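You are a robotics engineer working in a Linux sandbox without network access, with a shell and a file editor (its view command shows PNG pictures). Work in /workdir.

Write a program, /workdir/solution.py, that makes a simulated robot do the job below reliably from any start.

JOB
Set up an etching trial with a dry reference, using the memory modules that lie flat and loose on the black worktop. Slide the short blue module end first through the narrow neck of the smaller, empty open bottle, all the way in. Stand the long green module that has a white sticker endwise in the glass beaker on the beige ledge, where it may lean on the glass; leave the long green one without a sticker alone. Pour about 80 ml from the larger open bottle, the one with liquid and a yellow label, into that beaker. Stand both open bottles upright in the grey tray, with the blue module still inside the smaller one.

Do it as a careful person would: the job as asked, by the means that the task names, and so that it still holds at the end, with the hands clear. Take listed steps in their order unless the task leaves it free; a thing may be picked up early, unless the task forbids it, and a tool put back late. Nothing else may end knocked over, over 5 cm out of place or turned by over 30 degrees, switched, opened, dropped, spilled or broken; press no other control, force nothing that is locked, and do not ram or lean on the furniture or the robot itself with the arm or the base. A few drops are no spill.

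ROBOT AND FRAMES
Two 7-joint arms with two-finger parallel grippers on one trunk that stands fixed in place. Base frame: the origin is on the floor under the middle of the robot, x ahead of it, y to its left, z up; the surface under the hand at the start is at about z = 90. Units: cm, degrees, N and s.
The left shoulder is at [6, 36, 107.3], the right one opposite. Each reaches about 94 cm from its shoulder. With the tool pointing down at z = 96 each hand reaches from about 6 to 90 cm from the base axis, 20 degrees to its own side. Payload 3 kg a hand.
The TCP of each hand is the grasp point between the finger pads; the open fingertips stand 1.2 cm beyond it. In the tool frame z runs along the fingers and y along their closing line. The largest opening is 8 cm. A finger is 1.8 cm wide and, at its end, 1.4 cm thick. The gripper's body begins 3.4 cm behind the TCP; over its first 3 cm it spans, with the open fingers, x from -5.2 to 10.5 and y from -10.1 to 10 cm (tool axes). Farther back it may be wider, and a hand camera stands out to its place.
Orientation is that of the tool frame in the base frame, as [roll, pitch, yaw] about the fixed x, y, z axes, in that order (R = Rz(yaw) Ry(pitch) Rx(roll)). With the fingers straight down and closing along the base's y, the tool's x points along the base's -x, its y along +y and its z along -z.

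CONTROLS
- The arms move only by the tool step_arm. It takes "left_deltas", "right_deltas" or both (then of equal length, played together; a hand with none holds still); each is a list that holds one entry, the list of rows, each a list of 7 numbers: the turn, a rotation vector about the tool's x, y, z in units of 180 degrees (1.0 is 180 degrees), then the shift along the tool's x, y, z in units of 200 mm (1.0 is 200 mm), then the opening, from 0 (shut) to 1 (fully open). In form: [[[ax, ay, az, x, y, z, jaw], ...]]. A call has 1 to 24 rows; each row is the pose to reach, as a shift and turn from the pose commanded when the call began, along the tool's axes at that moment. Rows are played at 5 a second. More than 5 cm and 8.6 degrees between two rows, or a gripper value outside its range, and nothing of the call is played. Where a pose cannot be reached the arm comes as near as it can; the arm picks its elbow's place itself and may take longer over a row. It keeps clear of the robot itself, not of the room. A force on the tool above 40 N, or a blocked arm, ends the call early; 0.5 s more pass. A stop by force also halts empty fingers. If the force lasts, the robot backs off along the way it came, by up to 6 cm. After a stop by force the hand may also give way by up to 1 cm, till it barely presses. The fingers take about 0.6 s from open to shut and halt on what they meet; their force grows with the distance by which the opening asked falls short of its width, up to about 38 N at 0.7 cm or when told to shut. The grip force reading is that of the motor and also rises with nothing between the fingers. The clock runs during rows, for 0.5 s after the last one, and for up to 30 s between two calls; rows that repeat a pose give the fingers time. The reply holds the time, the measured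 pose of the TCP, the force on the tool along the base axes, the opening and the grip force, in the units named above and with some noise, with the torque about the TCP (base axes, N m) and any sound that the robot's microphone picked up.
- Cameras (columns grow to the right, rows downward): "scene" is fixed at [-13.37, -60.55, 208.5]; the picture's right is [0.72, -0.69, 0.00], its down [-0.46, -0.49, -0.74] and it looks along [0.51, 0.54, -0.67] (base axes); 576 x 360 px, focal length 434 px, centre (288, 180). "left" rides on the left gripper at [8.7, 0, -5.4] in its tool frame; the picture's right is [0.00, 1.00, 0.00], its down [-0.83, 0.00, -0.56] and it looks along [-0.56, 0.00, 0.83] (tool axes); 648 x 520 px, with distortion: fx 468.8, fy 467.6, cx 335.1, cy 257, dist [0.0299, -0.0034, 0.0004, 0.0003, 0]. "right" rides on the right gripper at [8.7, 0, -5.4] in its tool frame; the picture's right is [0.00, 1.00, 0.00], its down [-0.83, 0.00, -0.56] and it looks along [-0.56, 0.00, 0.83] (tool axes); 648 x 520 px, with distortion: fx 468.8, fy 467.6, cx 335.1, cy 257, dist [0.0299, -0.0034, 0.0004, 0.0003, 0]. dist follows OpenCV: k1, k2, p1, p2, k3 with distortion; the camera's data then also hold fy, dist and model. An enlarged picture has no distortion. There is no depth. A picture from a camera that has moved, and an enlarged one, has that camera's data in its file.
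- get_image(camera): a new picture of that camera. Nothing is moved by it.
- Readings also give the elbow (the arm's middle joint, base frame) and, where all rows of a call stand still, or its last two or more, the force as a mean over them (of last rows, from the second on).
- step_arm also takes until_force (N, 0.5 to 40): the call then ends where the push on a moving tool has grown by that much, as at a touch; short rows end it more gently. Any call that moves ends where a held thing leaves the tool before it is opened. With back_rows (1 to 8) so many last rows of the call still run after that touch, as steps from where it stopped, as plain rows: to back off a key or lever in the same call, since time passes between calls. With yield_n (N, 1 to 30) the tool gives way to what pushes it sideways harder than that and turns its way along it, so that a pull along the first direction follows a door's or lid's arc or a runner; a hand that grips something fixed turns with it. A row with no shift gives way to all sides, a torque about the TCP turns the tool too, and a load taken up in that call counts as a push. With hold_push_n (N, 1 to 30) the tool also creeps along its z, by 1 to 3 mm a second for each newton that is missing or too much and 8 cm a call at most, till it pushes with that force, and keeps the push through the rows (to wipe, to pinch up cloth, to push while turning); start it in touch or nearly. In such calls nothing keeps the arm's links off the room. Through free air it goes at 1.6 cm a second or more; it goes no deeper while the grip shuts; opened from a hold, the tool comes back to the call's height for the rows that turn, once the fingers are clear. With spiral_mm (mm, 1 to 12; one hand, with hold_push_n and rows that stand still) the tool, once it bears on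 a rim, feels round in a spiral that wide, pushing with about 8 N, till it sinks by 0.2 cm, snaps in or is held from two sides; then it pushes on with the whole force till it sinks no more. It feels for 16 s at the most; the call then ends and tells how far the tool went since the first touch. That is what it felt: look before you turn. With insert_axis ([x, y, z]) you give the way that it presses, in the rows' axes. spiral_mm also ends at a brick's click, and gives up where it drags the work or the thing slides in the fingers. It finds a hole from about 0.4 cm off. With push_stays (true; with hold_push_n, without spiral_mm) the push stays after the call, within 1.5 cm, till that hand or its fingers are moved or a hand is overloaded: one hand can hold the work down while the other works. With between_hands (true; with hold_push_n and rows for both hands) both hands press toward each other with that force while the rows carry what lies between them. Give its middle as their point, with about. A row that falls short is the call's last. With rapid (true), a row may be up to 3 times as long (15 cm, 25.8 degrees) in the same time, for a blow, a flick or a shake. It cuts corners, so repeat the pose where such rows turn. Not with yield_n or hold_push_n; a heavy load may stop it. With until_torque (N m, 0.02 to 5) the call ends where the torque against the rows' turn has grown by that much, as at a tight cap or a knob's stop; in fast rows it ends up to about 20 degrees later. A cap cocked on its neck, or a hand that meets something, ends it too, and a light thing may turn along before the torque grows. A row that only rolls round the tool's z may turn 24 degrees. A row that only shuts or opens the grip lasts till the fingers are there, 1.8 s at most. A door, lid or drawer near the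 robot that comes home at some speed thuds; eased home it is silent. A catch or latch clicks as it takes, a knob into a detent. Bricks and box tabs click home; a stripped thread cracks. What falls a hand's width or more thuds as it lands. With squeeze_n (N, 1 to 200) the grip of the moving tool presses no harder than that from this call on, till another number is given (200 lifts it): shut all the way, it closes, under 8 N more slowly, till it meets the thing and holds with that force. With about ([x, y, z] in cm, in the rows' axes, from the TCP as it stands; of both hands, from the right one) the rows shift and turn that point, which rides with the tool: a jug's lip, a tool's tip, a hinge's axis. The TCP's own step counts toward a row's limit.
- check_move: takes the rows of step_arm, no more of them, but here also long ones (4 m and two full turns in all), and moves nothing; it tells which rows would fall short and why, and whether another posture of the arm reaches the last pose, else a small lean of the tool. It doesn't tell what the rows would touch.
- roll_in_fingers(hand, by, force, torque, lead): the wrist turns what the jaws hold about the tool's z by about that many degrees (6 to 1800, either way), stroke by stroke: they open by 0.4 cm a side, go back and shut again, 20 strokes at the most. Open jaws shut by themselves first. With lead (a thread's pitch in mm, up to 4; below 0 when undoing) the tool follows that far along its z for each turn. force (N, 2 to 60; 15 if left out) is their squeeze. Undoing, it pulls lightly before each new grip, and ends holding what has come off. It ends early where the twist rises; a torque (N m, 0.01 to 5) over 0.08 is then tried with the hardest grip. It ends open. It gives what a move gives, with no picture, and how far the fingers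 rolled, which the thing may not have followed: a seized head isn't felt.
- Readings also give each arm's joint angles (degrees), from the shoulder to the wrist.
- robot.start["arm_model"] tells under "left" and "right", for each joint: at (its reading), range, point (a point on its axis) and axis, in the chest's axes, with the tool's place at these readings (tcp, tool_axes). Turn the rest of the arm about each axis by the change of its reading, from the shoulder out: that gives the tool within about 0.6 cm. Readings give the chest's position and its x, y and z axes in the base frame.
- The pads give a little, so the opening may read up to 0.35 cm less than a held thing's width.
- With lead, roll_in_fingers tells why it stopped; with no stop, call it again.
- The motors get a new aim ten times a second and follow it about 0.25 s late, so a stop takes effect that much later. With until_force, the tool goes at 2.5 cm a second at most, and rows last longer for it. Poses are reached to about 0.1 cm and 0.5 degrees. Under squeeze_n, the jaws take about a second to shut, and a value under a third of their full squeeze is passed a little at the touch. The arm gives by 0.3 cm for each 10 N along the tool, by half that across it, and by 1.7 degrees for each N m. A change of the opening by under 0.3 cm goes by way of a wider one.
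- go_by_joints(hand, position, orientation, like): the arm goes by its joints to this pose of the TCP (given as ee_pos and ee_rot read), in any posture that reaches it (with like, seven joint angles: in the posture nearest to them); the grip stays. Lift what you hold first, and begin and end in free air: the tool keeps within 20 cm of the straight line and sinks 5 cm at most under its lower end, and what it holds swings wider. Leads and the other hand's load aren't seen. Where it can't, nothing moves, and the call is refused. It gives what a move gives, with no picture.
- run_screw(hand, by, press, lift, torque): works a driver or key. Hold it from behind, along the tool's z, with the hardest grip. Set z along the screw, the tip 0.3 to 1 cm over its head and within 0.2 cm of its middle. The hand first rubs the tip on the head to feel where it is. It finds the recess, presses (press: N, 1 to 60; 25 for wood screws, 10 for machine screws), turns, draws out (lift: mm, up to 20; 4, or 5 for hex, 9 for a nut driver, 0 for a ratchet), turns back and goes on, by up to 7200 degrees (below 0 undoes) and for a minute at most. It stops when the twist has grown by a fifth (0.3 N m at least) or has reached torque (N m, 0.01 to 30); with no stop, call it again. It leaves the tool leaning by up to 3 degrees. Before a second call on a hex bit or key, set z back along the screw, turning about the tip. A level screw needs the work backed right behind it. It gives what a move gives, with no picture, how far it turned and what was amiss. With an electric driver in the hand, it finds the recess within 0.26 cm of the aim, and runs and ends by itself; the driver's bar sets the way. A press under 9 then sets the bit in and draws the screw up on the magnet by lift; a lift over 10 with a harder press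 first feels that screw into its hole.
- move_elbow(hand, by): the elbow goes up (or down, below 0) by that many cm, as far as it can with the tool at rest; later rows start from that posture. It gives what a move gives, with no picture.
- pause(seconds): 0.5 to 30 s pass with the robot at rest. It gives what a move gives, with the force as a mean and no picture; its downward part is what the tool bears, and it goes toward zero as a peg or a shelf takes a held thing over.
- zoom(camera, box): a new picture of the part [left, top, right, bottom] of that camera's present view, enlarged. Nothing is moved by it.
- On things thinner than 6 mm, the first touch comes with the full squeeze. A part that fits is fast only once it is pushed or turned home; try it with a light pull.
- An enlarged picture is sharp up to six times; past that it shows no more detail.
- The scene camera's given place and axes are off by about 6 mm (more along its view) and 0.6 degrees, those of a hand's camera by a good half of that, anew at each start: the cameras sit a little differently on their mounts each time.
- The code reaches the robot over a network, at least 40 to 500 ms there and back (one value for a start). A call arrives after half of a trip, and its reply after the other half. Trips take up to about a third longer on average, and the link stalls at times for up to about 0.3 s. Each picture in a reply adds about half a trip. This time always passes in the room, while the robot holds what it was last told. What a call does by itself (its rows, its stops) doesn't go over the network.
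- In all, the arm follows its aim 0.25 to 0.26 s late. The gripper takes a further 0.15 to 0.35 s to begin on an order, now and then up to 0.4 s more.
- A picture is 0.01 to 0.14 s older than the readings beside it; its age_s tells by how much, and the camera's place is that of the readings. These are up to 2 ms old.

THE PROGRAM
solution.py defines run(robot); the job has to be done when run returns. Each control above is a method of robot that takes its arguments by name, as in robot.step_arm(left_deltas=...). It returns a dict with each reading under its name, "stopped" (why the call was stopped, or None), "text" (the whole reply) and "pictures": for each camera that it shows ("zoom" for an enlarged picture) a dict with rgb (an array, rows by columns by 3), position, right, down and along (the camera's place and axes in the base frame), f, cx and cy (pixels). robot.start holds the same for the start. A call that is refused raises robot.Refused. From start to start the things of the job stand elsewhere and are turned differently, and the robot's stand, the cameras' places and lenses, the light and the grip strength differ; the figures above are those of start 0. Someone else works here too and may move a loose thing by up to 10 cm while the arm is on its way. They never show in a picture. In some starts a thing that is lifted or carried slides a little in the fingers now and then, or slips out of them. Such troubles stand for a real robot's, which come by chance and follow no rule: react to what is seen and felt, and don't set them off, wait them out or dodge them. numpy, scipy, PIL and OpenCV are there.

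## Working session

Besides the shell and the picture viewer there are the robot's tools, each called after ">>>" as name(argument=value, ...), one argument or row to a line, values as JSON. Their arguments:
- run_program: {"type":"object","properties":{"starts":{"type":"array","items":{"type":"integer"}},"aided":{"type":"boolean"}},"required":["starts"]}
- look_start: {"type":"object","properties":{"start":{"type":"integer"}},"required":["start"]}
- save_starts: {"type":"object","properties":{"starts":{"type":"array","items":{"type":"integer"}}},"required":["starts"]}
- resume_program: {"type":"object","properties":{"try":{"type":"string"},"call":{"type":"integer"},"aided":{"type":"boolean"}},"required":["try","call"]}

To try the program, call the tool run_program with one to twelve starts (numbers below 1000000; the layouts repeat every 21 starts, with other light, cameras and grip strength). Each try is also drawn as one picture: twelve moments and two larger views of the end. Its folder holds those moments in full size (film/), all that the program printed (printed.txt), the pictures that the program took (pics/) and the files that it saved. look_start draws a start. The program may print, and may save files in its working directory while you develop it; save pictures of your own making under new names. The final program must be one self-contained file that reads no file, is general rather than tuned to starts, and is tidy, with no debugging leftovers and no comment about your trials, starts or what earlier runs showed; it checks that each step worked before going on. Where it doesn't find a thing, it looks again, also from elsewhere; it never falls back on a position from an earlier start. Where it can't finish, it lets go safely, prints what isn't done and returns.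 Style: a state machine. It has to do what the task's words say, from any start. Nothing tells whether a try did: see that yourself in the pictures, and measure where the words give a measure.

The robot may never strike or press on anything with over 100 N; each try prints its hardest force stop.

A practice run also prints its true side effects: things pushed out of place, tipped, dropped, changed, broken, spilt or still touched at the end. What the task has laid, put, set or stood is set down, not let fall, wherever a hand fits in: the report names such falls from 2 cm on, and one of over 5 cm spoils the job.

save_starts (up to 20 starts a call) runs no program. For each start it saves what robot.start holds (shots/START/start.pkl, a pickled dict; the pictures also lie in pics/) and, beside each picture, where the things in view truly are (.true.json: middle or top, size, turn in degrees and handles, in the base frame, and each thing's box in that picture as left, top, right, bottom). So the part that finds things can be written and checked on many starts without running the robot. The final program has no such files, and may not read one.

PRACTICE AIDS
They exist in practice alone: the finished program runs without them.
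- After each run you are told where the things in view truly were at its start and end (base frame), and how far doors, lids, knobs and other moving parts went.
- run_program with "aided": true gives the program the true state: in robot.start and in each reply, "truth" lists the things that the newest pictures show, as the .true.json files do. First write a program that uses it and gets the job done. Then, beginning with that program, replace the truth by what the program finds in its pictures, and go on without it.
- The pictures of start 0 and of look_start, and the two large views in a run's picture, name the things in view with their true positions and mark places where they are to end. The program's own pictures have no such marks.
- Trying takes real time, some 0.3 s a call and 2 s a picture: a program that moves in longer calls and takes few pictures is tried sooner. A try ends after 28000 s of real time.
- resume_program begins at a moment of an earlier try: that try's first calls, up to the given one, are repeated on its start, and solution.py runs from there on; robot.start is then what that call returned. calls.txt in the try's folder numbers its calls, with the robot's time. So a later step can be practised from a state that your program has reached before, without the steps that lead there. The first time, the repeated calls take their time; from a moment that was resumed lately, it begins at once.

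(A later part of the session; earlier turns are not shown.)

```bash
cd /workdir; cat src/d_eye.py
```

```text
# ---------------------------------------------------------------- pictures

class View:
    """One picture of a hand camera, with the camera's true pose and what the robot itself hides."""

    def __init__(self, picture, camera, hiding=(), arm=None):
        self.rgb, self.arm = picture["rgb"], arm
        self.camera, self.position = camera, camera[:3, 3]
        self.focal = np.array([picture["f"], picture.get("fy", picture["f"])])
        self.centre = np.array([picture["cx"], picture["cy"]]) - 0.5
        self.distortion = picture.get("dist", np.zeros(5))
        self.blurred = {}
        self.free_depth = np.full(self.rgb.shape[:2], FAR, np.float32)
        for *centre, radius in sorted(hiding, key=lambda ball: -self.depth(ball[:3])):
            depth = self.depth(centre)
            if depth > max(radius, 0.7 * np.linalg.norm(centre - self.position)):
                cv2.circle(self.free_depth, self.project(centre).astype(int).tolist(),
                           int(radius * self.focal[0] / depth), float(depth), -1)

    def depth(self, points):
        return (points - self.position) @ self.camera[:3, 2]

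    def project(self, points):
        local = (points - self.position) @ self.camera[:3, :3]
        x, y = np.moveaxis(np.clip(local[..., :2] / np.maximum(local[..., 2:], 0.1), -1, 1), -1, 0)
        k1, k2, p1, p2, k3 = self.distortion
        r = x * x + y * y
        gain = 1 + r * (k1 + r * (k2 + r * k3))
        bent = x * gain + 2 * p1 * x * y + p2 * (r + 2 * x * x), y * gain + p1 * (r + 2 * y * y) + 2 * p2 * x * y
        return np.stack(bent, -1) * self.focal + self.centre

    def pixel_size(self, point):
        return np.linalg.norm(point - self.position) / self.focal[0]

    def levels(self, points, blur=0.6):
        """Log colour at a two-dimensional array of points; NaN where they are not seen."""
        blur = max(0.6, round(blur * 2) / 2)
        if blur not in self.blurred:
            self.blurred[blur] = np.log(cv2.GaussianBlur(self.rgb.astype(np.float32), (0, 0), blur) + 14)
        pixels = self.project(points).astype(np.float32)
        levels = cv2.remap(self.blurred[blur], pixels, None, cv2.INTER_LINEAR, borderMode=cv2.BORDER_REPLICATE)
        levels[cv2.remap(self.free_depth, pixels, None, cv2.INTER_NEAREST) < np.abs(self.depth(points))] = np.nan
        return levels


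def hiding_balls(arm):
    """The other arm with its load, and the arm's own fingers: what stands in its camera's way."""
    centres, radii = arm.other.chain.balls(arm.other.posture, arm.other.balls())
    fingers = [(x, side * (arm.opening / 2 + 0.7 + max(0, -z)), z)
               for x in (-0.4, 0.3) for side in (1, -1) for z in (0.6, 0, -0.8, -1.6)]
    return np.vstack([np.c_[centres[0], radii * 0.9], np.c_[apply(arm.T, fingers), np.full(len(fingers), 0.75)]])


def take_view(arm, point=None, radius=None):
    """A new picture of an arm's camera: all it sees or, enlarged, what lies within a radius of a point."""
    if point is None:
        picture = arm.robot.get_image(camera=arm.side)["pictures"][arm.side]
    else:
        whole = View(arm.lens, arm.T @ CAMERA_MOUNT @ arm.mount_error)
        size = np.array(whole.rgb.shape[1::-1])
        half = size * np.clip(radius / whole.pixel_size(point) / size[1], 1 / 12, 1 / 2)
        middle = np.clip(whole.project(point), half, size - half)
        box = np.r_[middle - half, middle + half].round().astype(int).tolist()
        picture = arm.robot.zoom(camera=arm.side, box=box)["pictures"]["zoom"]
    turn = Rotation.from_matrix(np.column_stack([picture[axis] for axis in ("right", "down", "along")]))
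    return View(picture, pose(turn.as_matrix(), picture["position"]) @ arm.mount_error, hiding_balls(arm), arm)


# ---------------------------------------------------------------- what things look like

RISE, STEP, DARK_LINE = range(3)   # brighter along the normal; a change either way; darker than both sides


class Pattern:
    """Points on a thing's edges, each with a tangent, a normal and a kind of edge."""

    def __init__(self, parts, width, contrast):
        rows = np.vstack(parts)
        self.points, self.tangents, self.normals = rows[:, 0:3], rows[:, 3:6], rows[:, 6:9]
        self.kinds = rows[:, 9].astype(int)
        self.width = width          # how far to either side of an edge its two colours are compared
        self.contrast = contrast    # the log contrast that counts as a clear edge


def line(start, end, normal, kind, spacing):
    count = max(1, round(np.linalg.norm(np.subtract(end, start)) / spacing))
    points = np.linspace(start, end, 2 * count + 1)[1::2]
    return np.c_[points, np.tile([*unit(np.subtract(end, start)), *normal, kind], (count, 1))]


def rectangle(xs, ys, z, kind, spacing, outwards=1, corner=0.0):
    sides = [line((x, ys[0] + corner, z), (x, ys[1] - corner, z), (sign * outwards, 0, 0), kind, spacing)
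             for x, sign in zip(xs, (-1, 1))]
    sides += [line((xs[0] + corner, y, z), (xs[1] - corner, y, z), (0, sign * outwards, 0), kind, spacing)
              for y, sign in zip(ys, (-1, 1))]
    return np.vstack(sides)


def ring(radius, z, count, kind=DARK_LINE):
    return np.array([[*(heading(a) * radius + UP * z), *heading(a + 90), *heading(a), kind]
                     for a in np.arange(count) * 360 / count])


def wall_rings(heights, radii):
    """The outside of a glass as a stack of rings."""
    return np.array([ring(np.interp(z, heights, radii), z, 60) for z in np.linspace(heights[0], heights[-1], 36)])


def inside(points, xs, ys):
    """How far points of a plane lie inside a rectangle."""
    return -box_distance(points[..., :2], np.array([xs[0], ys[0]]), np.array([xs[1], ys[1]]))


# Each module's dark chips and white stickers, as ranges of x and y. Its back has the chips alone.
Face = namedtuple("Face", "chips stickers")
FACES = {
    "blue": Face([((x - 0.53, x + 0.53), ys) for x in (-2.46, -0.9, 0.81, 2.45) for ys in ((-1.13, -0.41), (0.05, 0.78))],
                 [((-1.17, 1.46), (-0.61, 1.02))]),
    "green": Face([((x - 0.51, x + 0.51), (-1.3, 0.88)) for x in (-5.5, -4.1, -2.7, -1.3, -0.05, 1.2, 2.6, 4.02, 5.44)],
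                  [((2.84, 5.58), (-1.02, 0.6)), ((-5.91, -5.31), (-1.1, 0.7))]),
    "plain": Face([((side * x - 0.5, side * x + 0.5), (-0.62, 0.52)) for x in (1.44, 2.81, 4.17, 5.55) for side in (1, -1)],
                  []),
}


def face_of(name, side):
    """A module's front (1) or back (-1)."""
    return FACES[name] if side > 0 else FACES[name]._replace(stickers=[])


def module_pattern(name, side):
    """The board's outline, its chips where no sticker covers them, and the stickers."""
    (length, width, thickness), (chips, stickers) = MODULES[name], face_of(name, side)
    edges = np.vstack([rectangle(*chip, side * thickness / 2, RISE, 0.8) for chip in chips])
    for sticker in stickers:
        edges = edges[inside(edges, *sticker) < -0.12]
    labels = [rectangle(*sticker, thickness / 2, RISE, 0.35, -1, 0.1) for sticker in stickers]
    outline = rectangle((-length / 2, length / 2), (-width / 2, width / 2), side * 0.04, STEP, 0.6)
    return Pattern([outline, edges, *labels], 0.07, 0.35)


def module_shades(name, side, points):
    """The log brightness of a module's side at points of its plane, above that of its chips."""
    shades = np.where(points[..., 1] > MODULES[name][1] / 2 - 0.35, 0.9, 0.55)
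    for areas, shade in zip(face_of(name, side), (0, 1.1)):
        for area in areas:
            shades[inside(points, *area) > 0] = shade
    return shades


def tray_pattern():
    """Both borders of the rim, at the two ends: the middle of a long side tells nothing of where along it lies."""
    x, y = TRAY[:2] / 2
    rows = np.vstack([rectangle((inset - x, x - inset), (inset - y, y - inset), TRAY[2], kind, 1.0, corner=1)
                      for inset, kind in ((0, STEP), (0.48, RISE))])
    return Pattern([rows[np.abs(rows[:, 0]) > 4.5]], 0.14, 0.2)


def finger_pattern():
    """The borders between the open white fingers and their black pads, in the camera's frame."""
    parts = []
    for side in (1, -1):
        tip, heel, back, end = np.array([(0.9, 4.925, 0.98), (0.9, 4.952, -0.62),
                                         (0.7, 4.795, -0.62), (-0.5, 4.795, -0.62)]) * (1, side, 1)
        parts += [line(tip, heel, (0, side, 0), RISE, 0.1), line(back, end, (0, side, 0), RISE, 0.15),
                  line(tip - (0, side * 0.6, 0), tip + (0, side * 0.4, 0), (0, 0, 1), STEP, 0.2)]
    rows = np.vstack(parts)
    to_camera = inverse(CAMERA_MOUNT)
    rows[:, :3] = apply(to_camera, rows[:, :3])
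    rows[:, 3:9] = (rows[:, 3:9].reshape(-1, 3) @ to_camera[:3, :3].T).reshape(-1, 6)
    return Pattern([rows], 0.04, 0.4)


PATTERNS = {
    "tray": tray_pattern(),
    "etchant": Pattern([ring(1.9, 13.7, 48)], 0.22, 0.25),
    "beaker": Pattern([ring(3.38, 9.5, 64)], 0.25, 0.25),
    "sample": Pattern([ring(1.9, 9.35, 48)], 0.22, 0.25),
    **{name: module_pattern(name, 1) for name in MODULES},
}
NECK = Pattern([ring(radius, 9.35, 72, STEP) for radius in (1.77, 2.02)], 0.05, 0.25)   # the small bottle's, from close by
BACKS = {name: module_pattern(name, -1) for name in MODULES}
WALLS = {
    "beaker": wall_rings((0.3, 9.5), (3.45, 3.45)),
    "etchant": wall_rings((0.6, 8.0, 8.8, 9.7, 10.6, 10.95, 11.2, 11.35, 13.7),
                          (3.55, 3.55, 3.4, 2.9, 2.1, 2.3, 2.3, 2.02, 2.02)),
    "sample": wall_rings((0.5, 4.9, 5.4, 5.9, 6.3, 6.6, 6.85, 7.0, 9.35),
                         (2.8, 2.8, 2.68, 2.35, 2.05, 2.3, 2.3, 2.02, 2.02)),
}


def pattern_seen(name, T, view):
    """The pattern of that side of a thing which is turned to the camera."""
    return BACKS[name] if name in MODULES and apply(inverse(T), view.position)[2] < 0 else PATTERNS[name]


# ---------------------------------------------------------------- matching

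Match = namedtuple("Match", "score pose")
FAINT = 0.25   # a change of log brightness, over a cm, that is too weak to tell of an edge


def mean_in_view(values):
    """The mean over the points that are seen; it is lowered if less than half of them are."""
    return np.nansum(values) / max(np.isfinite(values).sum(), len(values) / 2)


def edge_contrast(behind, middle, ahead, kind):
    """How strongly the three colours across an edge show that kind of edge."""
    if kind == DARK_LINE:
        contrast = np.minimum(ahead, behind) - middle
    else:
        contrast = ahead - behind if kind == RISE else np.abs(ahead - behind)
    return np.maximum(np.maximum(contrast[..., 0], contrast[..., 1]), contrast[..., 2])


def snap_edges(pattern, T, view, reach):
    """For each edge point the direction across it as the camera sees it, the way to the best edge, and its clearness."""
    across = np.cross(pattern.points - apply(inverse(T), view.position), pattern.tangents)
    across /= np.linalg.norm(across, axis=1, keepdims=True) * np.copysign(1, (across * pattern.normals).sum(1))[:, None]
    points, ways = apply(T, pattern.points)[:, None], (across @ T[:3, :3].T)[:, None]
    pixel = view.pixel_size(points.mean((0, 1)))
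    width = max(pattern.width, pixel * (2.2 if DARK_LINE in pattern.kinds else 1.2))
    offsets = np.linspace(-reach, reach, 21)
    behind, middle, ahead = (view.levels(points + (offsets + side)[:, None] * ways, 0.3 * width / pixel)
                             for side in (-width, 0, width))
    contrast = np.choose(pattern.kinds[:, None], [edge_contrast(behind, middle, ahead, kind) for kind in range(3)])
    best = (np.nan_to_num(contrast) * np.exp(-0.5 * (offsets / reach) ** 2)).argmax(1)
    clearness = np.clip(contrast[np.arange(len(best)), best] / pattern.contrast, 0, 1)
    return across, offsets[best], clearness * (np.abs(offsets[best]) < reach)


def fit(pattern, start, view, spread, reaches):
    """Move a pattern onto the edges in a picture, in passes that each look so far for them.

    spread: how far the pose may be off along and about each of its own axes.
    """
    scale = np.array(spread) * np.repeat([1, np.pi / 180], 3)
    pixel = view.pixel_size(apply(start, pattern.points).mean(0))
    change, T = np.zeros(6), start
    for reach in reaches:
        across, offsets, clearness = snap_edges(pattern, T, view, reach)
        noise, step = max(pixel, reach / 4), np.zeros(6)
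        rows, misses = np.c_[across, np.cross(pattern.points, across)] * scale / noise, offsets / noise
        for _ in range(4):
            trusted = rows.T * np.nan_to_num(clearness) / (1 + (misses - rows @ step) ** 2)
            step = np.linalg.solve(trusted @ rows + np.eye(6), trusted @ misses - change)
        change = change + step
        T = start @ pose(Rotation.from_rotvec((change * scale)[3:]).as_matrix(), (change * scale)[:3])
    return Match(mean_in_view(snap_edges(pattern, T, view, max(0.08, pixel))[2]), T)


def runs_along(view, points, tangents):
    """How well the edges in a picture run along a line, given by points and tangents: 1 if all do, 0 by chance."""
    rays = points - view.position
    across = np.cross(rays, tangents)
    ways = [way / np.linalg.norm(way, axis=1, keepdims=True) for way in (across, np.cross(across, rays))]
    pixel = view.pixel_size(points.mean(0))
    cell = max(0.05, 0.7 * pixel)
    patches = points[:, None] + np.einsum("pw,wnk->npk", list(product(range(-2, 3), repeat=2)), ways) * cell
    levels = view.levels(patches, 0.5 * cell / pixel).mean(2).reshape(-1, 5, 5)
    crosswise, lengthwise = ((np.diff(levels, axis=axis) ** 2).mean((1, 2)) / cell ** 2 for axis in (1, 2))
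    return mean_in_view((crosswise - lengthwise) / (crosswise + lengthwise + FAINT ** 2))


def outline_score(name, view, T):
    """How well the outline of a standing glass shows."""
    eye, wall = view.position - T[:3, 3], WALLS[name]
    radii, heights = wall[:, 0, 0], wall[:, 0, 2]
    rays = wall[..., None, :3] - eye
    crossings = eye[:2] + rays[..., :2] * ((heights - eye[2]) / (rays[..., 2] + 1e-6))[..., None]
    outline = wall[(np.linalg.norm(crossings, axis=-1) > radii - 0.015).all(-1)]
    return runs_along(view, outline[:, :3] + T[:3, 3], outline[:, 3:6])


def best_of(matches):
    return max(matches, key=lambda match: match.score, default=Match(0, None))


def plane_grid(low, high, cell, z):
    xs, ys = np.meshgrid(np.arange(low[0], high[0], cell), np.arange(low[1], high[1], cell), indexing="ij")
    return np.dstack([xs, ys, np.full(xs.shape, z)])


def peaks(scores, yaws, places, least):
    """Matches at the highest points of a stack of score maps, one map for each yaw."""
    best = scores.max(0)
    tops = np.argwhere((best == ndimage.maximum_filter(best, 5)) & (best > least))
    matches = [Match(best[i, j], pose(spin(UP, yaws[scores[:, i, j].argmax()]), places[i, j])) for i, j in tops]
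    return sorted(matches, key=lambda match: -match.score)


def sweep_edges(pattern, view, low, high, cell, yaws=(0,)):
    """Try a standing thing's rim at every place between two corners, and at every yaw.

    What counts is whether edges run along the rim, however faint. The way they run is held
    as a complex number of twice the angle, so that it is the same for either order of colours.
    """
    margin = int(np.linalg.norm(pattern.points[:, :2], axis=1).max() / cell) + 2
    places = plane_grid(low - margin * cell, high + margin * cell, cell / 2, TABLE)
    rim = view.levels(places + UP * pattern.points[0, 2], cell / 4 / view.pixel_size(places.mean((0, 1))))
    dx, dy = np.nan_to_num(np.gradient(rim.mean(2), cell / 2))
    real, imaginary, power = (cv2.GaussianBlur(part, (0, 0), 1.1)[::2, ::2]
                              for part in (dx * dx - dy * dy, 2 * dx * dy, dx * dx + dy * dy + FAINT ** 2))
    scores = []
    for yaw in yaws:
        kernel = np.zeros((2 * margin + 1,) * 2, np.complex64)
        i, j, _ = np.round(pattern.points @ spin(UP, yaw).T / cell).astype(int).T + margin
        np.add.at(kernel, (i, j), np.exp(2j * np.radians(bearing(pattern.normals.T) + yaw)) / len(i))
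        scores.append(cv2.matchTemplate(real / power, kernel.real.copy(), cv2.TM_CCORR)
                      + cv2.matchTemplate(imaginary / power, kernel.imag.copy(), cv2.TM_CCORR))
    return peaks(np.array(scores), yaws, places[::2, ::2][margin:-margin, margin:-margin], 0.25)


def sweep_face(name, side, view, low, high):
    """Correlate a flat module's side with the picture at every place between two corners, and at every yaw."""
    cell, margin, yaws = 0.18, 39, range(0, 360, 5)
    upper = np.eye(4) if side > 0 else TURNED_OVER
    length, width, thickness = MODULES[name]
    places = plane_grid(low - margin * cell, high + margin * cell, cell, TABLE + thickness / 2 + 0.1)
    levels = view.levels(places + UP * thickness / 2, 0.5 * cell / view.pixel_size(places.mean((0, 1)))).max(2)
    levels = np.nan_to_num(levels - 4.5)
    offsets = plane_grid((-margin * cell,) * 2, ((margin + 0.5) * cell,) * 2, cell, 0)
    scores = []
    for yaw in yaws:
        local = offsets @ spin(UP, yaw) @ upper[:3, :3]
        mask = inside(local, (-length / 2, length / 2), (-width / 2, width / 2)) > 0.05
        template = np.zeros(mask.shape)
        shades = module_shades(name, side, local[mask])
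        template[mask] = (shades - shades.mean()) / shades.std()
        mean, square, likeness = (cv2.matchTemplate(image, (kernel / mask.sum()).astype(np.float32), cv2.TM_CCORR)
                                  for image, kernel in ((levels, mask), (levels ** 2, mask), (levels, template)))
        scores.append(likeness / np.sqrt(square - mean ** 2 + 0.01))
    return [Match(score, T @ upper) for score, T in peaks(np.array(scores), yaws, places[margin:-margin, margin:-margin], 0.3)]


def sweep(name, side, view, low, high):
    if name in MODULES:
        return sweep_face(name, side, view, low, high)
    return sweep_edges(PATTERNS[name], view, low, high, 0.16, range(0, 180, 4) if name == "tray" else [0])


# ---------------------------------------------------------------- finding things

# The score that a match needs where the thing was last seen, and anywhere else.
SURE_AGAIN = {"tray": 0.5, "beaker": 0.42, "etchant": 0.45, "sample": 0.42, "blue": 0.75, "green": 0.8, "plain": 0.75}
SURE_ANEW = {"tray": 0.72, "beaker": 0.56, "etchant": 0.62, "sample": 0.55, "blue": 0.85, "green": 0.9, "plain": 0.85}
LIQUID_WHITENESS = 0.15
FARTHEST_MOVE = 11.0   # of a thing between two looks


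def calibrate(arm):
    """Work out from the open fingers how the camera really sits on the hand."""
    picture = arm.robot.get_image(camera=arm.side)["pictures"][arm.side]
    view = View(picture, np.eye(4))
    match = best_of(fit(finger_pattern(), pose(position=(0, 0, z)), view, (0.3, 0.3, 0.5, 0.35, 0.35, 0.35),
                        (0.7, 0.4, 0.2, 0.1, 0.06)) for z in (-1, -0.5, 0, 0.5, 1))
    if match.score > 0.6:
        arm.lens, arm.mount_error = picture, inverse(match.pose)


def find_corner(views):
    """Where the bright ledge ends at the black worktop, and that at the white wall; None if not seen."""
    cell, low = 0.25, np.array([35.0, -85.0])
    ground = np.array([view.levels(plane_grid(low, (115, 45), cell, TABLE), 1.5)[..., 0] for view in views])

    def darkening(levels, least_length):
        drop = np.clip((levels[:, :-8] - levels[:, 8:]) / 0.7, -1, 1)
        clear = np.nansum(drop, (0, 2)) / np.maximum(np.isfinite(drop).sum((0, 2)), least_length / cell)
        near = np.arange(len(clear))[max(0, clear.argmax() - 9):clear.argmax() + 10]
        return near[clear[near] >= 0.93 * clear.max()].mean() + 4 if clear.max() > 0.5 else None

    i = darkening(ground, 30)
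    j = i and darkening(ground[:, int(i) + 8:int(i) + 72, :240].transpose(0, 2, 1), 8)
    return j and low + np.array([i, j]) * cell


def middle(name, T):
    """The middle of the face or rim by which a thing is found."""
    return apply(T, PATTERNS[name].points).mean(0)


def close_view(arm, name, T, margin=3.0):
    return take_view(arm, middle(name, T), np.linalg.norm(PATTERNS[name].points[:, :2], axis=1).max() + margin)


def settle(name, view, guess):
    """Fit a thing that stands or lies near a guessed pose."""
    spread = (1, 1, 0.15, 1, 1, 5) if name in MODULES else (1, 1, 0.04, 0, 0, 5 * (name == "tray"))
    return fit(pattern_seen(name, guess, view), guess, view, spread, (0.3, 0.2, 0.15, 0.1))


def rim_score(name, view, T):
    return runs_along(view, apply(T, PATTERNS[name].points), PATTERNS[name].tangents @ T[:3, :3].T)


def refine(name, view, guess):
    """Fit a thing near a guessed pose, and judge the fit by all that should show of it."""
    score, T = settle(name, view, guess)
    if name in GLASS:
        score = outline_score(name, view, T)
    return Match(score if name in MODULES else (score + rim_score(name, view, T)) / 2, T)


def is_other_glass(name, view, room, T):
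    """Whether what looks like a rim lies in line with other glassware, which is full of such rings."""
    ray = np.linspace(view.position, 2 * middle(name, T) - view.position, 200)
    return name in GLASS and any(thing_distance(other, apply(inverse(place), ray[ray[:, 2] > TABLE])).min() < -0.5
                                 for other, place in room.things.items() if other in GLASS and other != name)


def match_near(name, view, room, known, reach=FARTHEST_MOVE):
    """The best fit of a thing that stands or lies within the reach of a known pose."""
    found = [shifted(T, UP * (known - T)[2, 3])
             for _, T in sweep(name, known[2, 2], view, known[:2, 3] - reach, known[:2, 3] + reach)]
    near = [T for T in found if gap(known, T)[0] < 2][:3]
    far = [T for T in found[:6] if gap(known, T)[0] >= 2 and not is_other_glass(name, view, room, T)][:3]
    score, T = best_of(refine(name, view, T) for T in [known] + near + far)
    if name == "tray" and T[:3, 0] @ known[:3, 0] < 0:   # its two ends look alike
        T = T @ pose(spin(UP, 180))
    return Match(score, T)


def find_near(name, view, room):
    """The pose of a thing that has been seen before, or None."""
    known = room.things[name]
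    score, T = match_near(name, view, room, known)
    print("  near %s %.2f" % (name, score), (T - known)[:3, 3])
    return T if score > (SURE_AGAIN if gap(known, T)[0] < 1 else SURE_ANEW)[name] else None


def find_neck(name, view, room):
    """The pose of the small bottle close under the hand, where only its neck is in view; or None."""
    place = room.place(name)
    across = np.cross(UP, heading(bearing(place - view.position))) * (GLASS[name].neck + 0.03)
    sides = np.array([side * across + UP * z for side in (1, -1) for z in np.arange(7.6, 9.2, 0.1)])
    score, T = best_of(Match((likeness + runs_along(view, sides + T[:3, 3], UP)) / 2, T)
                       for likeness, T in sweep_edges(NECK, view, place[:2] - 1.5, place[:2] + 1.5, 0.05)[:1])
    print("  near neck %.2f" % score, T is not None and (T - room.things[name])[:3, 3])
    return fit(NECK, T, view, (0.2, 0.2, 0.02, 0, 0, 0), (0.08, 0.06)).pose if score > 0.48 else None


def find(name, views, room):
    """The pose of a thing anywhere in the pictures, or None. Each new find is checked in an enlarged picture."""
    known = room.things.get(name)
    if known is not None:
        score, T = best_of(match_near(name, view, room, known) for view in views)
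        print("  still %s %.2f %.2f" % (name, score, T is not None and gap(known, T)[0]))
        if score > SURE_ANEW[name] and gap(known, T)[0] < 0.7 and gap(known, T)[1] < 4:
            return known
    low, high = room.corner + (-LEDGE_DEPTH, 0), room.corner + (22, 100)
    sides = (1, -1) if name in MODULES and known is not None else (1,)   # a module that has fallen may lie face down
    found = [(refine(name, view, T), view) for view, side in product(views, sides)
             for _, T in sweep(name, side, view, low, high)[:12] if not is_other_glass(name, view, room, T)]
    for (likeness, guess), view in sorted(found, key=lambda entry: -entry[0].score)[:3]:
        if likeness > 0.7 * SURE_ANEW[name]:
            close = close_view(view.arm, name, guess)
            score, T = match_near(name, close, room, guess, 2)
            print("  find %s %.2f %.2f" % (name, likeness, score), guess[:2, 3])
            if score > SURE_ANEW[name] and not is_lookalike(name, view, close, room, T):
                return T
    return None


def is_lookalike(name, view, close, room, T):
    """The two bottles have like necks, and from above the large one's body is like the beaker."""
    if name == "beaker":
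        return match_near("etchant", close, room, T, 1).score > SURE_ANEW["etchant"]
    return name in BOTTLES and (whiteness(view, T[:3, 3]) > LIQUID_WHITENESS) != (name == "etchant")


def whiteness(view, place):
    """How much whiter than its surroundings the inside of a bottle looks, as it does with the liquid in it."""
    around = np.array([heading(a) for a in range(0, 360, 10)])
    inner, outer = (np.nanmedian(view.levels(place + radii[:, None, None] * around + UP * z)[..., 2])
                    for radii, z in ((np.array([0.5, 1.2, 2.0]), 6), (np.array([6.0, 7.5, 9.0]), 3)))
    return inner - outer


def follow_module(name, view, expected, pivots, slides):
    """The pose of a module that may have swung about one of some points and slid along its length; None if not seen."""
    spread, reaches = (0.5, 0.2, 0.5, 2, 5, 3), (0.4, 0.25, 0.15, 0.1, 0.07)
    match = fit(pattern_seen(name, expected, view), expected, view, spread, reaches)
    if match.score < 0.9:
        starts = [expected @ pose(position=pivot) @ pose(spin((0, 1, 0), swing), (slide, 0, 0)) @ pose(position=-pivot)
                  for pivot, swing, slide in product(apply(inverse(expected), pivots), range(-30, 31, 6), slides)]
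        match = best_of(fit(pattern_seen(name, start, view), start, view, spread, reaches) for start in starts)
    print("  module %.2f" % match.score, (inverse(expected) @ match.pose)[:3, 3], np.degrees(rotation_between(np.eye(4), inverse(expected) @ match.pose)))
    return match.pose if match.score > 0.55 else None


def find_in_hand(arm, view):
    """The grip on a module as the hand's camera shows it."""
    arm.check_grip()
    T = follow_module(arm.grip.name, view, arm.T @ arm.grip.pose, [arm.T[:3, 3]], np.arange(-1.5, 1.6, 0.5))
    if T is None:
        raise Trouble(f"the {arm.grip.name} module is not seen in the fingers")
    return Grip(arm.grip.name, inverse(arm.T) @ T)
```

```bash
cd /workdir; sed -n 1,310p src/e_job.py
```

```text
# ---------------------------------------------------------------- grasps and placings

BITE = {"blue": 0.7, "green": 1.1}   # from a module's end to where the fingers' lower corner meets it
MODULE_OPENING = 4.6
LEAN = 20                            # of the green module in the beaker


def camera_at(eye, target, roll):
    """The tool pose whose camera looks from the eye at the target."""
    along = unit(target - eye)
    return pose(spin(along, roll) @ axes(along, (0.01, 1, 0.01)), eye) @ inverse(CAMERA_MOUNT)


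def view_options(arm, name, T):
    """Places where an arm's camera sees a thing past the other arm, and best not through glass."""
    room, (centres, radii) = arm.room, arm.other.occupied()
    points, options = apply(T, PATTERNS[name].points), []
    glasses = [(glass, inverse(place)) for glass, place in room.things.items() if glass in GLASS and glass != name]
    for towards, rise, distance in product(range(0, 360, 30), (35, 50, 65, 80), (36, 52, 68)):
        eye = points.mean(0) + slope(towards, rise) * distance
        rays = np.linspace(points[::6], eye, 20)[1:]
        hidden = (cdist(rays.reshape(-1, 3), centres) < radii).any(1).reshape(len(rays), -1).any(0).mean()
        if hidden < 0.6 and abs(slope(towards, rise) @ T[:3, 2]) > 0.5:
            blurred = sum((thing_distance(glass, apply(frame, rays)) < 0).any(0).mean() for glass, frame in glasses)
            cost = 8 * hidden + 3 * blurred + abs(rise - 65) / 20 + distance / 40 + 6 * room.has_failed_from(eye, 18)
            options += [Option(cost, [camera_at(eye, points.mean(0), roll)]) for roll in range(0, 360, 90)]
    return options


def module_grasp(name, module, end, tilt):
    """Fingers on the long edges near one end of a flat module, tilted towards its free end."""
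    free = 0 if end > 0 else 180
    rotation = axes(slope(free, tilt - 90), slope(free, tilt))
    corner = -heading(free) * (MODULES[name][0] / 2 - BITE[name]) - UP * 0.1
    upper = module if module[2, 2] > 0 else module @ TURNED_OVER
    return upper @ pose(rotation, corner - rotation @ (-FINGER_HALF_WIDTH, 0, FINGER_TIP))


def crowding(room, grasp):
    """The cost of a grasp whose fingers would come down on the module that is to be left alone."""
    if "plain" not in room.things:
        return 0
    tips = [(-FINGER_HALF_WIDTH, side * y, FINGER_TIP) for side in (1, -1) for y in np.arange(1.6, 3.8, 0.5)]
    return 6 * (thing_distance("plain", apply(inverse(room.things["plain"]) @ grasp, tips)).min() < 0.5)


def end_down(grip, position, facing, lean=0):
    """The tool pose that has a held module's free end at the position, pointing down."""
    end = -np.sign(inverse(grip.pose)[0, 3])
    side = np.sign((inverse(grip.pose) @ CAMERA_MOUNT)[2, 3])
    free_end = grip.pose @ pose(np.diag([end, end * side, side]), (end * MODULES[grip.name][0] / 2, 0, 0))
    return pose(axes(slope(facing, -lean), -UP), position) @ inverse(free_end)


def insertion_options(room, grip):
    """The camera is to look along the ledge, so that it sees the rim against a plain ground."""
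    rim = room.place("sample") + UP * GLASS["sample"].height
    options = []
    for facing in range(0, 360, 15):
        poses = [end_down(grip, rim + UP * height, facing) for height in (3, -4.7)]
        cost = 2 * abs(heading(facing)[0]) + 6 * room.has_failed_from((poses[0] @ CAMERA_MOUNT)[:3, 3], 6)
        options.append(Option(cost, poses, facing))
    return options


def standing_options(room, grip, away):
    """The module is to lean about towards the heading given, away from the side that is poured from."""
    floor = room.place("beaker") + UP * GLASS_FLOOR
    options = []
    for facing, side in product(range(0, 360, 15), (1, -1)):
        towards = heading(facing) * side
        off = abs(wrap(bearing(towards) - away))
        if off <= 100:
            poses = [end_down(grip, floor + UP * 11, facing), end_down(grip, floor + UP * 4, facing),
                     end_down(grip, floor + UP * 0.7 - towards, facing, side * LEAN)]
            options.append(Option((off / 50) ** 2, poses))
    return options


def bottle_grasps(name, bottle, to_pour):
    """Round the body from the side to pour, else round the neck from above."""
    glass, options = GLASS[name], []
    height, short, pitches = (7.0, 0.7, (20, 30, 12)) if to_pour else (glass.height - 1.0, 0, (90, 70, 50))
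    for (rank, pitch), yaw in product(enumerate(pitches), range(0, 360, 15 if to_pour else 30)):
        grasp = pose(axes(slope(yaw, -pitch), slope(yaw, 90 - pitch)), bottle + UP * height - heading(yaw) * short)
        above = shifted(grasp, UP * (glass.height - height + 3))
        options.append(Option(rank * 0.7, [shifted(above, UP * 2 - heading(yaw) * 2), above, grasp]))
    return options


def pour_pose(grip, beaker, way, twist, tilt):
    """The tool pose that has the bottle tilted towards a heading, with its lip close over the beaker."""
    bottle, tilting = GLASS[grip.name], spin(heading(way + 90), tilt)
    tilts = (0, 30, 50, 70, 80)
    lip = (beaker + UP * np.interp(tilt, tilts, (16.2, 15.2, 14.2, 12.6, 12.0))
           - heading(way) * np.interp(tilt, tilts, (7.8, 4.8, 2.7, 1.2, 0.7)))
    foot = lip - tilting @ (heading(way) * bottle.neck + UP * bottle.height)
    turn = spin(UP, way + twist - bearing(inverse(grip.pose)[:3, 2]))
    return pose(tilting @ turn, foot) @ inverse(grip.pose)


def pour_options(room, grip, tool):
    beaker, options = room.place("beaker"), []
    for turn, twist in product(range(-90, 91, 15), range(-90, 91, 30)):
        way = bearing(tool[:3, 2]) + turn - twist
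        options.append(Option(abs(turn) / 90 + abs(twist) / 120,
                              [pour_pose(grip, beaker, way, twist, tilt) for tilt in (0, 30, 50, 70, 80, 90, 98)],
                              (way, twist)))
    return options


def setting_options(grip, tool, spots):
    """An upright bottle comes down on one of the spots, each given with its cost."""
    rotation = (tool @ grip.pose)[:3, :3]
    upright = spin(UP, bearing(rotation[:, 0]))
    options = []
    for (cost, spot), turn in product(spots, range(-150, 151, 15)):
        down = pose(spin(UP, turn) @ upright, spot) @ inverse(grip.pose)
        options.append(Option(cost + abs(turn) / 120, [shifted(down, UP * 5.2), shifted(down, UP * 2.2)]))
    return options


def tray_spots(room, name):
    """A place at each end of the tray; the first choice is the end farther from the other bottle."""
    spots = [apply(room.things["tray"], (side * (7.4 - GLASS[name].radius), 0, 0.2)) for side in (1, -1)]
    other, = set(BOTTLES) - {name}
    spots.sort(key=lambda spot: -np.linalg.norm(spot - room.place(other)))
    return list(zip((0, 1.5), spots))


def foot_of(name, module):
    """The middle of a module's lower end."""
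    return min(apply(module, np.array([(1, 0, 0), (-1, 0, 0)]) * MODULES[name] / 2), key=lambda end: end[2])


def on_floor(name, module):
    """A module's pose when it has sunk straight down to the floor of a glass."""
    return shifted(module, UP * (TABLE + GLASS_FLOOR - foot_of(name, module)[2]))


def stands_in(room, name, module, glass):
    """Whether a module has its lower end on the floor of a glass."""
    foot = foot_of(name, module) - room.place(glass)
    return np.linalg.norm(foot[:2]) < GLASS[glass].radius and foot[2] < 2 and abs(module[2, 0]) > 0.7


def in_tray(room, name):
    local = apply(inverse(room.things["tray"]), room.place(name))
    return (np.abs(local[:2]) < TRAY[:2] / 2 - GLASS[name].radius).all()


# ---------------------------------------------------------------- the state machine

POUR_ML = 80
NEWTONS_PER_ML = 0.0098
ML_PER_DEGREE = 8.7   # what the large bottle gives for each degree of tilt, once it flows
TRIES = 6


class State(Enum):
    ORIENT = auto()
    SURVEY = auto()
    PICK_MODULE = auto()
    INSERT = auto()
    STAND = auto()
    CONFIRM = auto()
    PICK_BOTTLE = auto()
    POUR = auto()
    STOW = auto()
    CHECK = auto()
    RECOVER = auto()
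    GIVE_UP = auto()
    DONE = auto()


Step = namedtuple("Step", "words thing target pick use")
STEPS = (
    Step("the blue module into the small bottle", "blue", "sample", State.PICK_MODULE, State.INSERT),
    Step("the green module into the beaker", "green", "beaker", State.PICK_MODULE, State.STAND),
    Step(f"{POUR_ML} ml into the beaker", "etchant", "beaker", State.PICK_BOTTLE, State.POUR),
    Step("the large bottle into the tray", "etchant", "tray", State.PICK_BOTTLE, State.STOW),
    Step("the small bottle into the tray", "sample", "tray", State.PICK_BOTTLE, State.STOW),
)


class Job:
    """Each state is a method that does its part, checks it and returns the next state."""

    def __init__(self, robot):
        self.room = Room()
        self.left, self.right = self.arms = [Arm(robot, side, self.room) for side in ("left", "right")]
        self.left.other, self.right.other = self.right, self.left
        self.todo = list(STEPS)
        self.oriented = False
        self.troubles = Counter()
        self.bad_grasps = []   # from which no way led on
        self.full_weight = None
        self.poured = 0.0

    def run(self):
        state = State.ORIENT
        while state is not State.DONE:
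            try:
                state = getattr(self, state.name.lower())()
            except Trouble as trouble:
                print(f"{state.name}: {trouble}")
                self.troubles[len(self.todo)] += 1
                state = State.RECOVER if self.troubles[len(self.todo)] <= TRIES else State.GIVE_UP

    @property
    def step(self):
        return self.todo[0]

    @property
    def holder(self):
        return next((arm for arm in self.arms if arm.grip), None)

    def step_done(self):
        print(f"Done: {self.todo.pop(0).words}.")
        self.room.poor_views.clear()
        if not self.todo:
            return State.CHECK
        return self.step.use if self.holder else State.SURVEY

    # ---- looking

    def note(self, name, T):
        """Record where a thing is, and move the module in it along. Returns how far it has moved."""
        shift = T[:3, 3] - self.room.things.get(name, T)[:3, 3]
        if name == "beaker" and STEPS[1] not in self.todo:
            self.room.things["green"] = shifted(self.room.things["green"], shift)
        self.room.things[name] = T
        return shift

    def look_again(self, name, view, finder=find_near):
        """Refine a thing's place from a new picture. Returns the correction, which has to be small."""
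        known, T = self.room.things[name], finder(name, view, self.room)
        if T is None:
            self.room.poor_views.append(view.position)
            raise Trouble(f"the {name} is not where it was")
        shift = self.note(name, T)
        if np.linalg.norm(shift) > 1.8 or (name not in GLASS and gap(known, T)[1] > 8):
            raise Trouble(f"the {name} has been moved")
        return shift

    def watch(self, arm, name):
        """Look again at a thing with the camera of an arm that has been aimed at it."""
        return self.look_again(name, close_view(arm, name, self.room.things[name], 5))

    def note_all(self, names, views):
        """Find things in the pictures, the easier ones first. Returns those that were not seen."""
        missing = []
        for name in sorted(names, key=list(PATTERNS).index):
            T = find(name, views, self.room)
            if T is None:
                missing.append(name)
            else:
                self.note(name, T)
        return missing

    def overview(self):
        """A picture from high over the ledge with each hand."""
        x, y = self.room.corner
        inner_first = sorted(self.arms, key=lambda arm: arm.outwards * arm.T[1, 3])
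        placed = [arm for arm in inner_first if self.hover(arm, x - 14, y + 44 + arm.outwards * 22)]
        return [take_view(arm) for arm in placed]

    def hover(self, arm, x, y):
        options = [Option(back / 5 + down / 5, [camera_at(np.array([x - back, y, TABLE + 58 - down]),
                                                          np.array([x, y, TABLE]), roll)])
                   for back, down, roll in product((0, 6, 12), (0, 6), (0, 180))]
        return arm.go(options) is not None

    def observe(self, arm):
        """Aim an arm's camera at the target that the other arm is about to go to."""
        if not arm.go(view_options(arm, self.step.target, self.room.things[self.step.target])):
            raise Trouble(f"there is no view of the {self.step.target}")

    def search(self, name):
        """Look for a thing from other places: where it was, then along the ledge and the worktop."""
        places = [self.room.corner + (dx, dy) for dx in ((8, -16) if name in MODULES else (-16, 8))
                  for dy in (40, 15, 65, 90)]
        if name in self.room.things:
            places[:0] = [self.room.place(name)[:2]] * 2
        for place in places:
            T = pose(position=(*place, TABLE))
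            arm = self.holder.other if self.holder else self.by_distance(T[:3, 3])[0]
            if not self.holder:
                arm.other.park()
            if arm.go(view_options(arm, name, T)):
                view = take_view(arm)
                if not self.note_all([name], [view]):
                    return
                self.room.poor_views.append(view.position)
        raise Trouble(f"the {name} was not found")

    def was_left_in_glass(self):
        """Whether the step's module left the fingers where it has to fall into its glass."""
        name, things = self.step.thing, self.room.things
        return (name in MODULES and name in things and self.step.target in things
                and stands_in(self.room, name, on_floor(name, things[name]), self.step.target))

    # ---- handling

    def by_distance(self, point):
        return sorted(self.arms, key=lambda arm: np.linalg.norm(point - arm.chain.shoulder))

    def reach_for(self, options, opening):
```

```bash
cd /workdir; sed -n 310,612p src/e_job.py
```

```text
    def reach_for(self, options, opening):
        """Bring an arm over the grasp from which the whole step is carried out with most ease."""
        name, choices = self.step.thing, []
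        options = [option for option in options
                   if not any(np.less(gap(option.poses[-1], bad), (2, 12)).all() for bad in self.bad_grasps)]
        for arm in self.arms:
            arm.park()
        for arm in self.arms:
            least = np.inf
            for rank, plan in enumerate(islice(arm.plans(options, tool_balls(opening), [name]), 40)):
                if least < plan.cost + 1 + rank / 2:
                    break
                thing = self.room.things.pop(name)
                onward = self.placing_plan(arm, plan.postures[-1], Grip(name, inverse(plan.poses[-1]) @ thing))
                self.room.things[name], arm.claimed = thing, arm.claimed[:0]
                if onward:
                    choices.append((plan.cost + onward.cost, arm, plan))
                    least = min(least, choices[-1][0])
        for _, arm, plan in sorted(choices, key=lambda choice: choice[0]):
            if arm.start_on(plan):
                arm.asked_opening = opening
                return arm, plan.option
        raise Trouble(f"there is no way to take the {name}")

    def placing_plan(self, arm, posture, grip):
        """The best way to bring a held thing to the step's target while the other hand can watch, or None."""
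        target, options = self.step.target, self.placing_options(grip, arm.chain.tool(posture))
        if grip.name in MODULES:
            plans = arm.plans(options, tool_balls(MODULES[grip.name][1], grip), [target])
        else:
            plans = arm.carry_plans(posture, options, grip)
        for plan in islice(plans, 4):
            arm.claim(plan)
            if self.step.use is State.INSERT or any(arm.other.plans(
                    view_options(arm.other, target, self.room.things[target]), arm.other.balls())):
                return plan
        return None

    def approach(self):
        """Plan the held thing's way, bring a module over the target, and aim the other camera. Returns arm and plan."""
        arm = self.holder
        arm.other.park()
        if arm.grip.name in MODULES:
            arm.rise()
        plan = self.placing_plan(arm, arm.posture, arm.grip)
        if not plan or (arm.grip.name in MODULES and not arm.start_on(plan)):
            self.bad_grasps.append(arm.origin @ inverse(arm.grip.pose))
            self.put_back(arm)
            raise Trouble(f"there is no way to the {self.step.target} with this grasp")
        if self.step.use is not State.INSERT:
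            self.observe(arm.other)
        return arm, plan

    def placing_options(self, grip, tool):
        use = self.step.use
        if use is State.INSERT:
            return insertion_options(self.room, grip)
        if use is State.STAND:
            return standing_options(self.room, grip, bearing(self.room.place("beaker") - self.left.chain.shoulder))
        if use is State.POUR:
            return pour_options(self.room, grip, tool)
        return setting_options(grip, tool, tray_spots(self.room, grip.name))

    def carry(self, arm, plan):
        """Carry a bottle while the other hand's camera watches the target. Returns the target's correction."""
        target = self.step.target
        shift = self.watch(arm.other, target)
        path = densify([arm.T] + plan.poses, 1, 4)[1:]
        for leg in np.array_split(path, int(np.ceil(len(path) / 18))):
            arm.follow([shifted(T, shift) for T in leg], speed=6, turn_rate=20)
            shift = shift + self.watch(arm.other, target)
        return shift

    def set_down(self, arm, poses, opening):
        """Lower what is held till it stands, let go and draw the fingers off."""
        if poses:
            arm.follow(poses, speed=4, until_force=4)
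        if not arm.feel(-UP * 3.5, 2.5):
            raise Trouble(f"the {arm.grip.name} found nothing to stand on")
        arm.release(opening)
        arm.follow([shifted(arm.T, UP * 4)], speed=4)

    def let_go(self, arm):
        """Open the fingers that a thing has slipped from; it is expected below them."""
        name, T = arm.grip.name, arm.T @ arm.grip.pose
        arm.grip, self.room.things[name] = None, T
        if arm.opening > 2:   # a bottle that has slid down may hang by its neck
            arm.feel(UP * (TABLE - T[2, 3]), 2.5)
        arm.set_opening(MODULE_OPENING if name in MODULES else FULL_OPENING)
        if not self.was_left_in_glass():
            self.room.things[name] = pose(arm.origin[:3, :3], (*T[:2, 3], arm.origin[2, 3]))

    def put_back(self, arm):
        """Set what an arm holds down where it was taken from or, a bottle, on a free spot of the ledge."""
        if arm.grip.name in MODULES:
            option = arm.go([Option(0, [shifted(arm.origin @ inverse(arm.grip.pose), UP)])])
        else:
            below = (arm.T @ arm.grip.pose)[:3, 3] * (1, 1, 0) + UP * TABLE
            spots = [arm.origin[:3, 3], below] + [below + heading(a) * 10 for a in range(0, 360, 45)]
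            spots = [(np.linalg.norm(spot - below) / 10, spot) for spot in spots
                     if 5 < self.room.corner[0] - spot[0] < LEDGE_DEPTH - 5]
            plan = next(arm.carry_plans(arm.posture, setting_options(arm.grip, arm.T, spots), arm.grip), None)
            option = plan and plan.option
            if plan:
                arm.follow(plan.poses, speed=6, turn_rate=20)
        if not option:
            raise Trouble(f"there is no way to put the {arm.grip.name} back")
        self.set_down(arm, option.poses, min(FULL_OPENING, arm.opening + 3))
        arm.rise()

    # ---- states

    def orient(self):
        """Find how each camera sits on its hand, and where the hood is."""
        views = []
        for x, y in ((40, 24), (38, 34), (46, 14), (40, 4)):
            for arm in self.arms:
                if arm.lens is None:
                    calibrate(arm)
            if all(arm.lens for arm in self.arms):
                views += [take_view(arm) for arm in self.arms]
                corner = find_corner(views)
                if corner is not None:
                    self.room.corner, self.oriented = corner, True
                    return State.SURVEY
            for arm in self.arms:
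                self.hover(arm, x, y * arm.outwards)
        raise Trouble("the ledge was not found")

    def survey(self):
        """See where everything is now; search for what the next step needs."""
        if self.holder:
            self.search(self.step.target)
            return self.step.use
        names = {"tray", *GLASS, self.step.thing} | ({"plain"} if self.step.thing == "green" else set())
        for name in self.note_all(names, self.overview()):
            if name in (self.step.thing, self.step.target) or (name in GLASS and name not in self.room.things):
                self.search(name)
        return self.step.pick

    def pick_module(self):
        name = self.step.thing
        module, options = self.room.things[name], []
        for end, tilt in product((1, -1), range(25, 51, 5)):
            grasp = module_grasp(name, module, end, tilt)
            cost = abs(tilt - 45) / 10 + crowding(self.room, grasp)
            options.append(Option(cost, [shifted(grasp, UP * 10), grasp], (end, tilt)))
        arm, option = self.reach_for(options, MODULE_OPENING)
        for height in (3, 0.6):
            self.look_again(name, take_view(arm))
            arm.follow([shifted(module_grasp(name, self.room.things[name], *option.note), UP * height)])
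        if not arm.feel(-UP * 1.4, 2.0, 0.04):
            raise Trouble(f"nothing was felt beside the {name} module")
        arm.take(name, MODULES[name][1])
        arm.follow([shifted(arm.T, UP * 2)], speed=2)
        arm.grip = find_in_hand(arm, take_view(arm))
        return self.step.use

    def insert(self):
        """Line the module's end up with the neck in the hand's own camera, and slide it in."""
        arm, (_, option, *_) = self.approach()
        arm.follow(option.poses[:1])
        for look in range(10):
            view = take_view(arm)
            arm.grip = find_in_hand(arm, view)
            if look:   # the first look is from too high up to show the neck
                self.look_again("sample", view, find_neck)
            aim = end_down(arm.grip, self.room.place("sample") + UP * (GLASS["sample"].height + 1.2), option.note)
            error = (aim - arm.T)[:3, 3] @ (arm.T @ arm.grip.pose)[:3, :3]
            print("  error", error, gap(aim, arm.T)[1])
            if (np.abs(error) < (0.3, 0.07, 0.25)).all() and gap(aim, arm.T)[1] < 2:
                arm.feel(-UP * 6.5, 1.5, 0.06)
                if aim[2, 3] - arm.T[2, 3] > 4.9:
                    break
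                arm.follow([shifted(arm.T, UP * (aim - arm.T)[2, 3])], speed=3)
            else:
                arm.follow([aim], speed=3, until_force=4)
        else:
            raise Trouble("the blue module does not go through the neck")
        arm.release(MODULE_OPENING)
        arm.follow([shifted(arm.T, UP * 3)], speed=3)
        return State.CONFIRM

    def stand(self):
        """Lower the module onto the beaker's floor, already leaning, while the other hand watches the beaker."""
        arm, plan = self.approach()
        way, shift = [T @ arm.grip.pose for T in plan.option.poses], np.zeros(3)
        for leg in (way[:1], way[1:2], way[2:]):
            arm.grip = find_in_hand(arm, take_view(arm))
            shift = shift + self.watch(arm.other, "beaker")
            arm.follow([shifted(T, shift) @ inverse(arm.grip.pose) for T in leg], speed=4, until_force=4)
        self.set_down(arm, [], MODULE_OPENING)
        return State.CONFIRM

    def confirm(self):
        """See that the module stands in its glass, from other places if need be; else go and look for it."""
        name, glass = self.step.thing, self.step.target
        expected = on_floor(name, self.room.things[name])
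        arm = min(self.arms, key=lambda arm: gap(arm.T, expected)[0])
        pivots = [expected[:3, 3] + share * (expected[:3, 3] - foot_of(name, expected)) for share in (-0.3, 0.45)]
        view = take_view(arm)
        arm.rise()
        for more_views in (True, True, True, False):
            T = follow_module(name, view, expected, pivots, np.arange(-1, 1.1, 0.5))
            if T is not None and stands_in(self.room, name, T, glass):
                self.room.things[name] = T
                if glass in BOTTLES:
                    del self.room.things[name]
                return self.step_done()
            self.room.poor_views.append(view.position)
            if more_views and arm.go(view_options(arm, name, expected)):
                view = close_view(arm, name, expected)
        print(f"The {name} module is not seen standing in the {glass}.")
        return State.SURVEY

    def pick_bottle(self):
        name, to_pour = self.step.thing, self.step.use is State.POUR
        arm, option = self.reach_for(bottle_grasps(name, self.room.place(name), to_pour), FULL_OPENING)
        arm.follow(option.poses[:1])
        shift = self.look_again(name, take_view(arm))
        arm.follow([shifted(option.poses[1], shift)], speed=4)
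        shift = shift + self.look_again(name, take_view(arm))
        arm.follow([shifted(T, shift) for T in option.poses[1:]], speed=4, until_force=4)
        arm.take(name, 2 * (GLASS[name].radius if to_pour else GLASS[name].neck))
        arm.follow([shifted(arm.T, UP * 2)], speed=2)
        arm.check_grip()
        return self.step.use

    def pour(self):
        """Tilt in steps, and weigh after each what has left the bottle."""
        if self.full_weight is None:
            self.full_weight = np.mean([self.holder.weigh(30) for _ in range(2)])
        arm, plan = self.approach()
        self.carry(arm, plan)

        def tilted(*tilts):
            return [pour_pose(arm.grip, self.room.place("beaker"), *plan.option.note, tilt) for tilt in tilts]

        try:
            arm.follow(tilted(0, 30, 50, 70), speed=6, turn_rate=15)
            tilt = 86.5
            while tilt < 98:
                self.watch(arm.other, "beaker")
                arm.follow(tilted(tilt), turn_rate=8)
                arm.weigh(5)
                self.poured = (self.full_weight - arm.weigh(30)) / NEWTONS_PER_ML
                print(f"At {tilt:.1f} degrees {self.poured:.0f} ml have been poured.")
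                if self.poured > POUR_ML - 6:
                    break
                tilt += min(POUR_ML - self.poured, 45) / ML_PER_DEGREE
        finally:
            arm.follow(tilted(80, 70, 50, 30, 0), speed=8, turn_rate=20)
        if self.poured <= POUR_ML - 6:
            raise Trouble(f"only {self.poured:.0f} ml came out")
        return self.step_done()

    def stow(self):
        name = self.step.thing
        arm, plan = self.approach()
        shift = self.carry(arm, plan)
        self.set_down(arm, [shifted(T, shift) for T in plan.option.poses], FULL_OPENING)
        arm.rise()
        self.look_again(name, take_view(arm))
        if not in_tray(self.room, name):
            raise Trouble(f"the {name} bottle does not stand in the tray")
        return self.step_done()

    def check(self):
        """With the hands clear, see that it all still holds."""
        for name in self.note_all({"tray", *GLASS}, self.overview()):
            self.search(name)
        self.todo = [step for step in STEPS if step.use is State.STOW and not in_tray(self.room, step.thing)]
        if self.todo:
            raise Trouble("a bottle is no longer in the tray")
        print("The job is done.")
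        return State.DONE

    def recover(self):
        """Open a hand that has lost its load, get the hands up, and look anew."""
        for arm in self.arms:
            if arm.has_lost_grip():
                self.let_go(arm)
            arm.rise()
        if self.troubles[len(self.todo)] >= TRIES:
            return State.GIVE_UP
        if not self.oriented:
            return State.ORIENT
        if not self.todo:
            return State.CHECK
        return State.CONFIRM if self.was_left_in_glass() else State.SURVEY

    def give_up(self):
        try:
            if self.holder:
                self.put_back(self.holder)
        except Trouble as trouble:
            print(f"The hand could not be emptied: {trouble}")
        print("Not done:", "; ".join(step.words for step in self.todo) or "the last check")
        return State.DONE


def run(robot):
    Job(robot).run()
```

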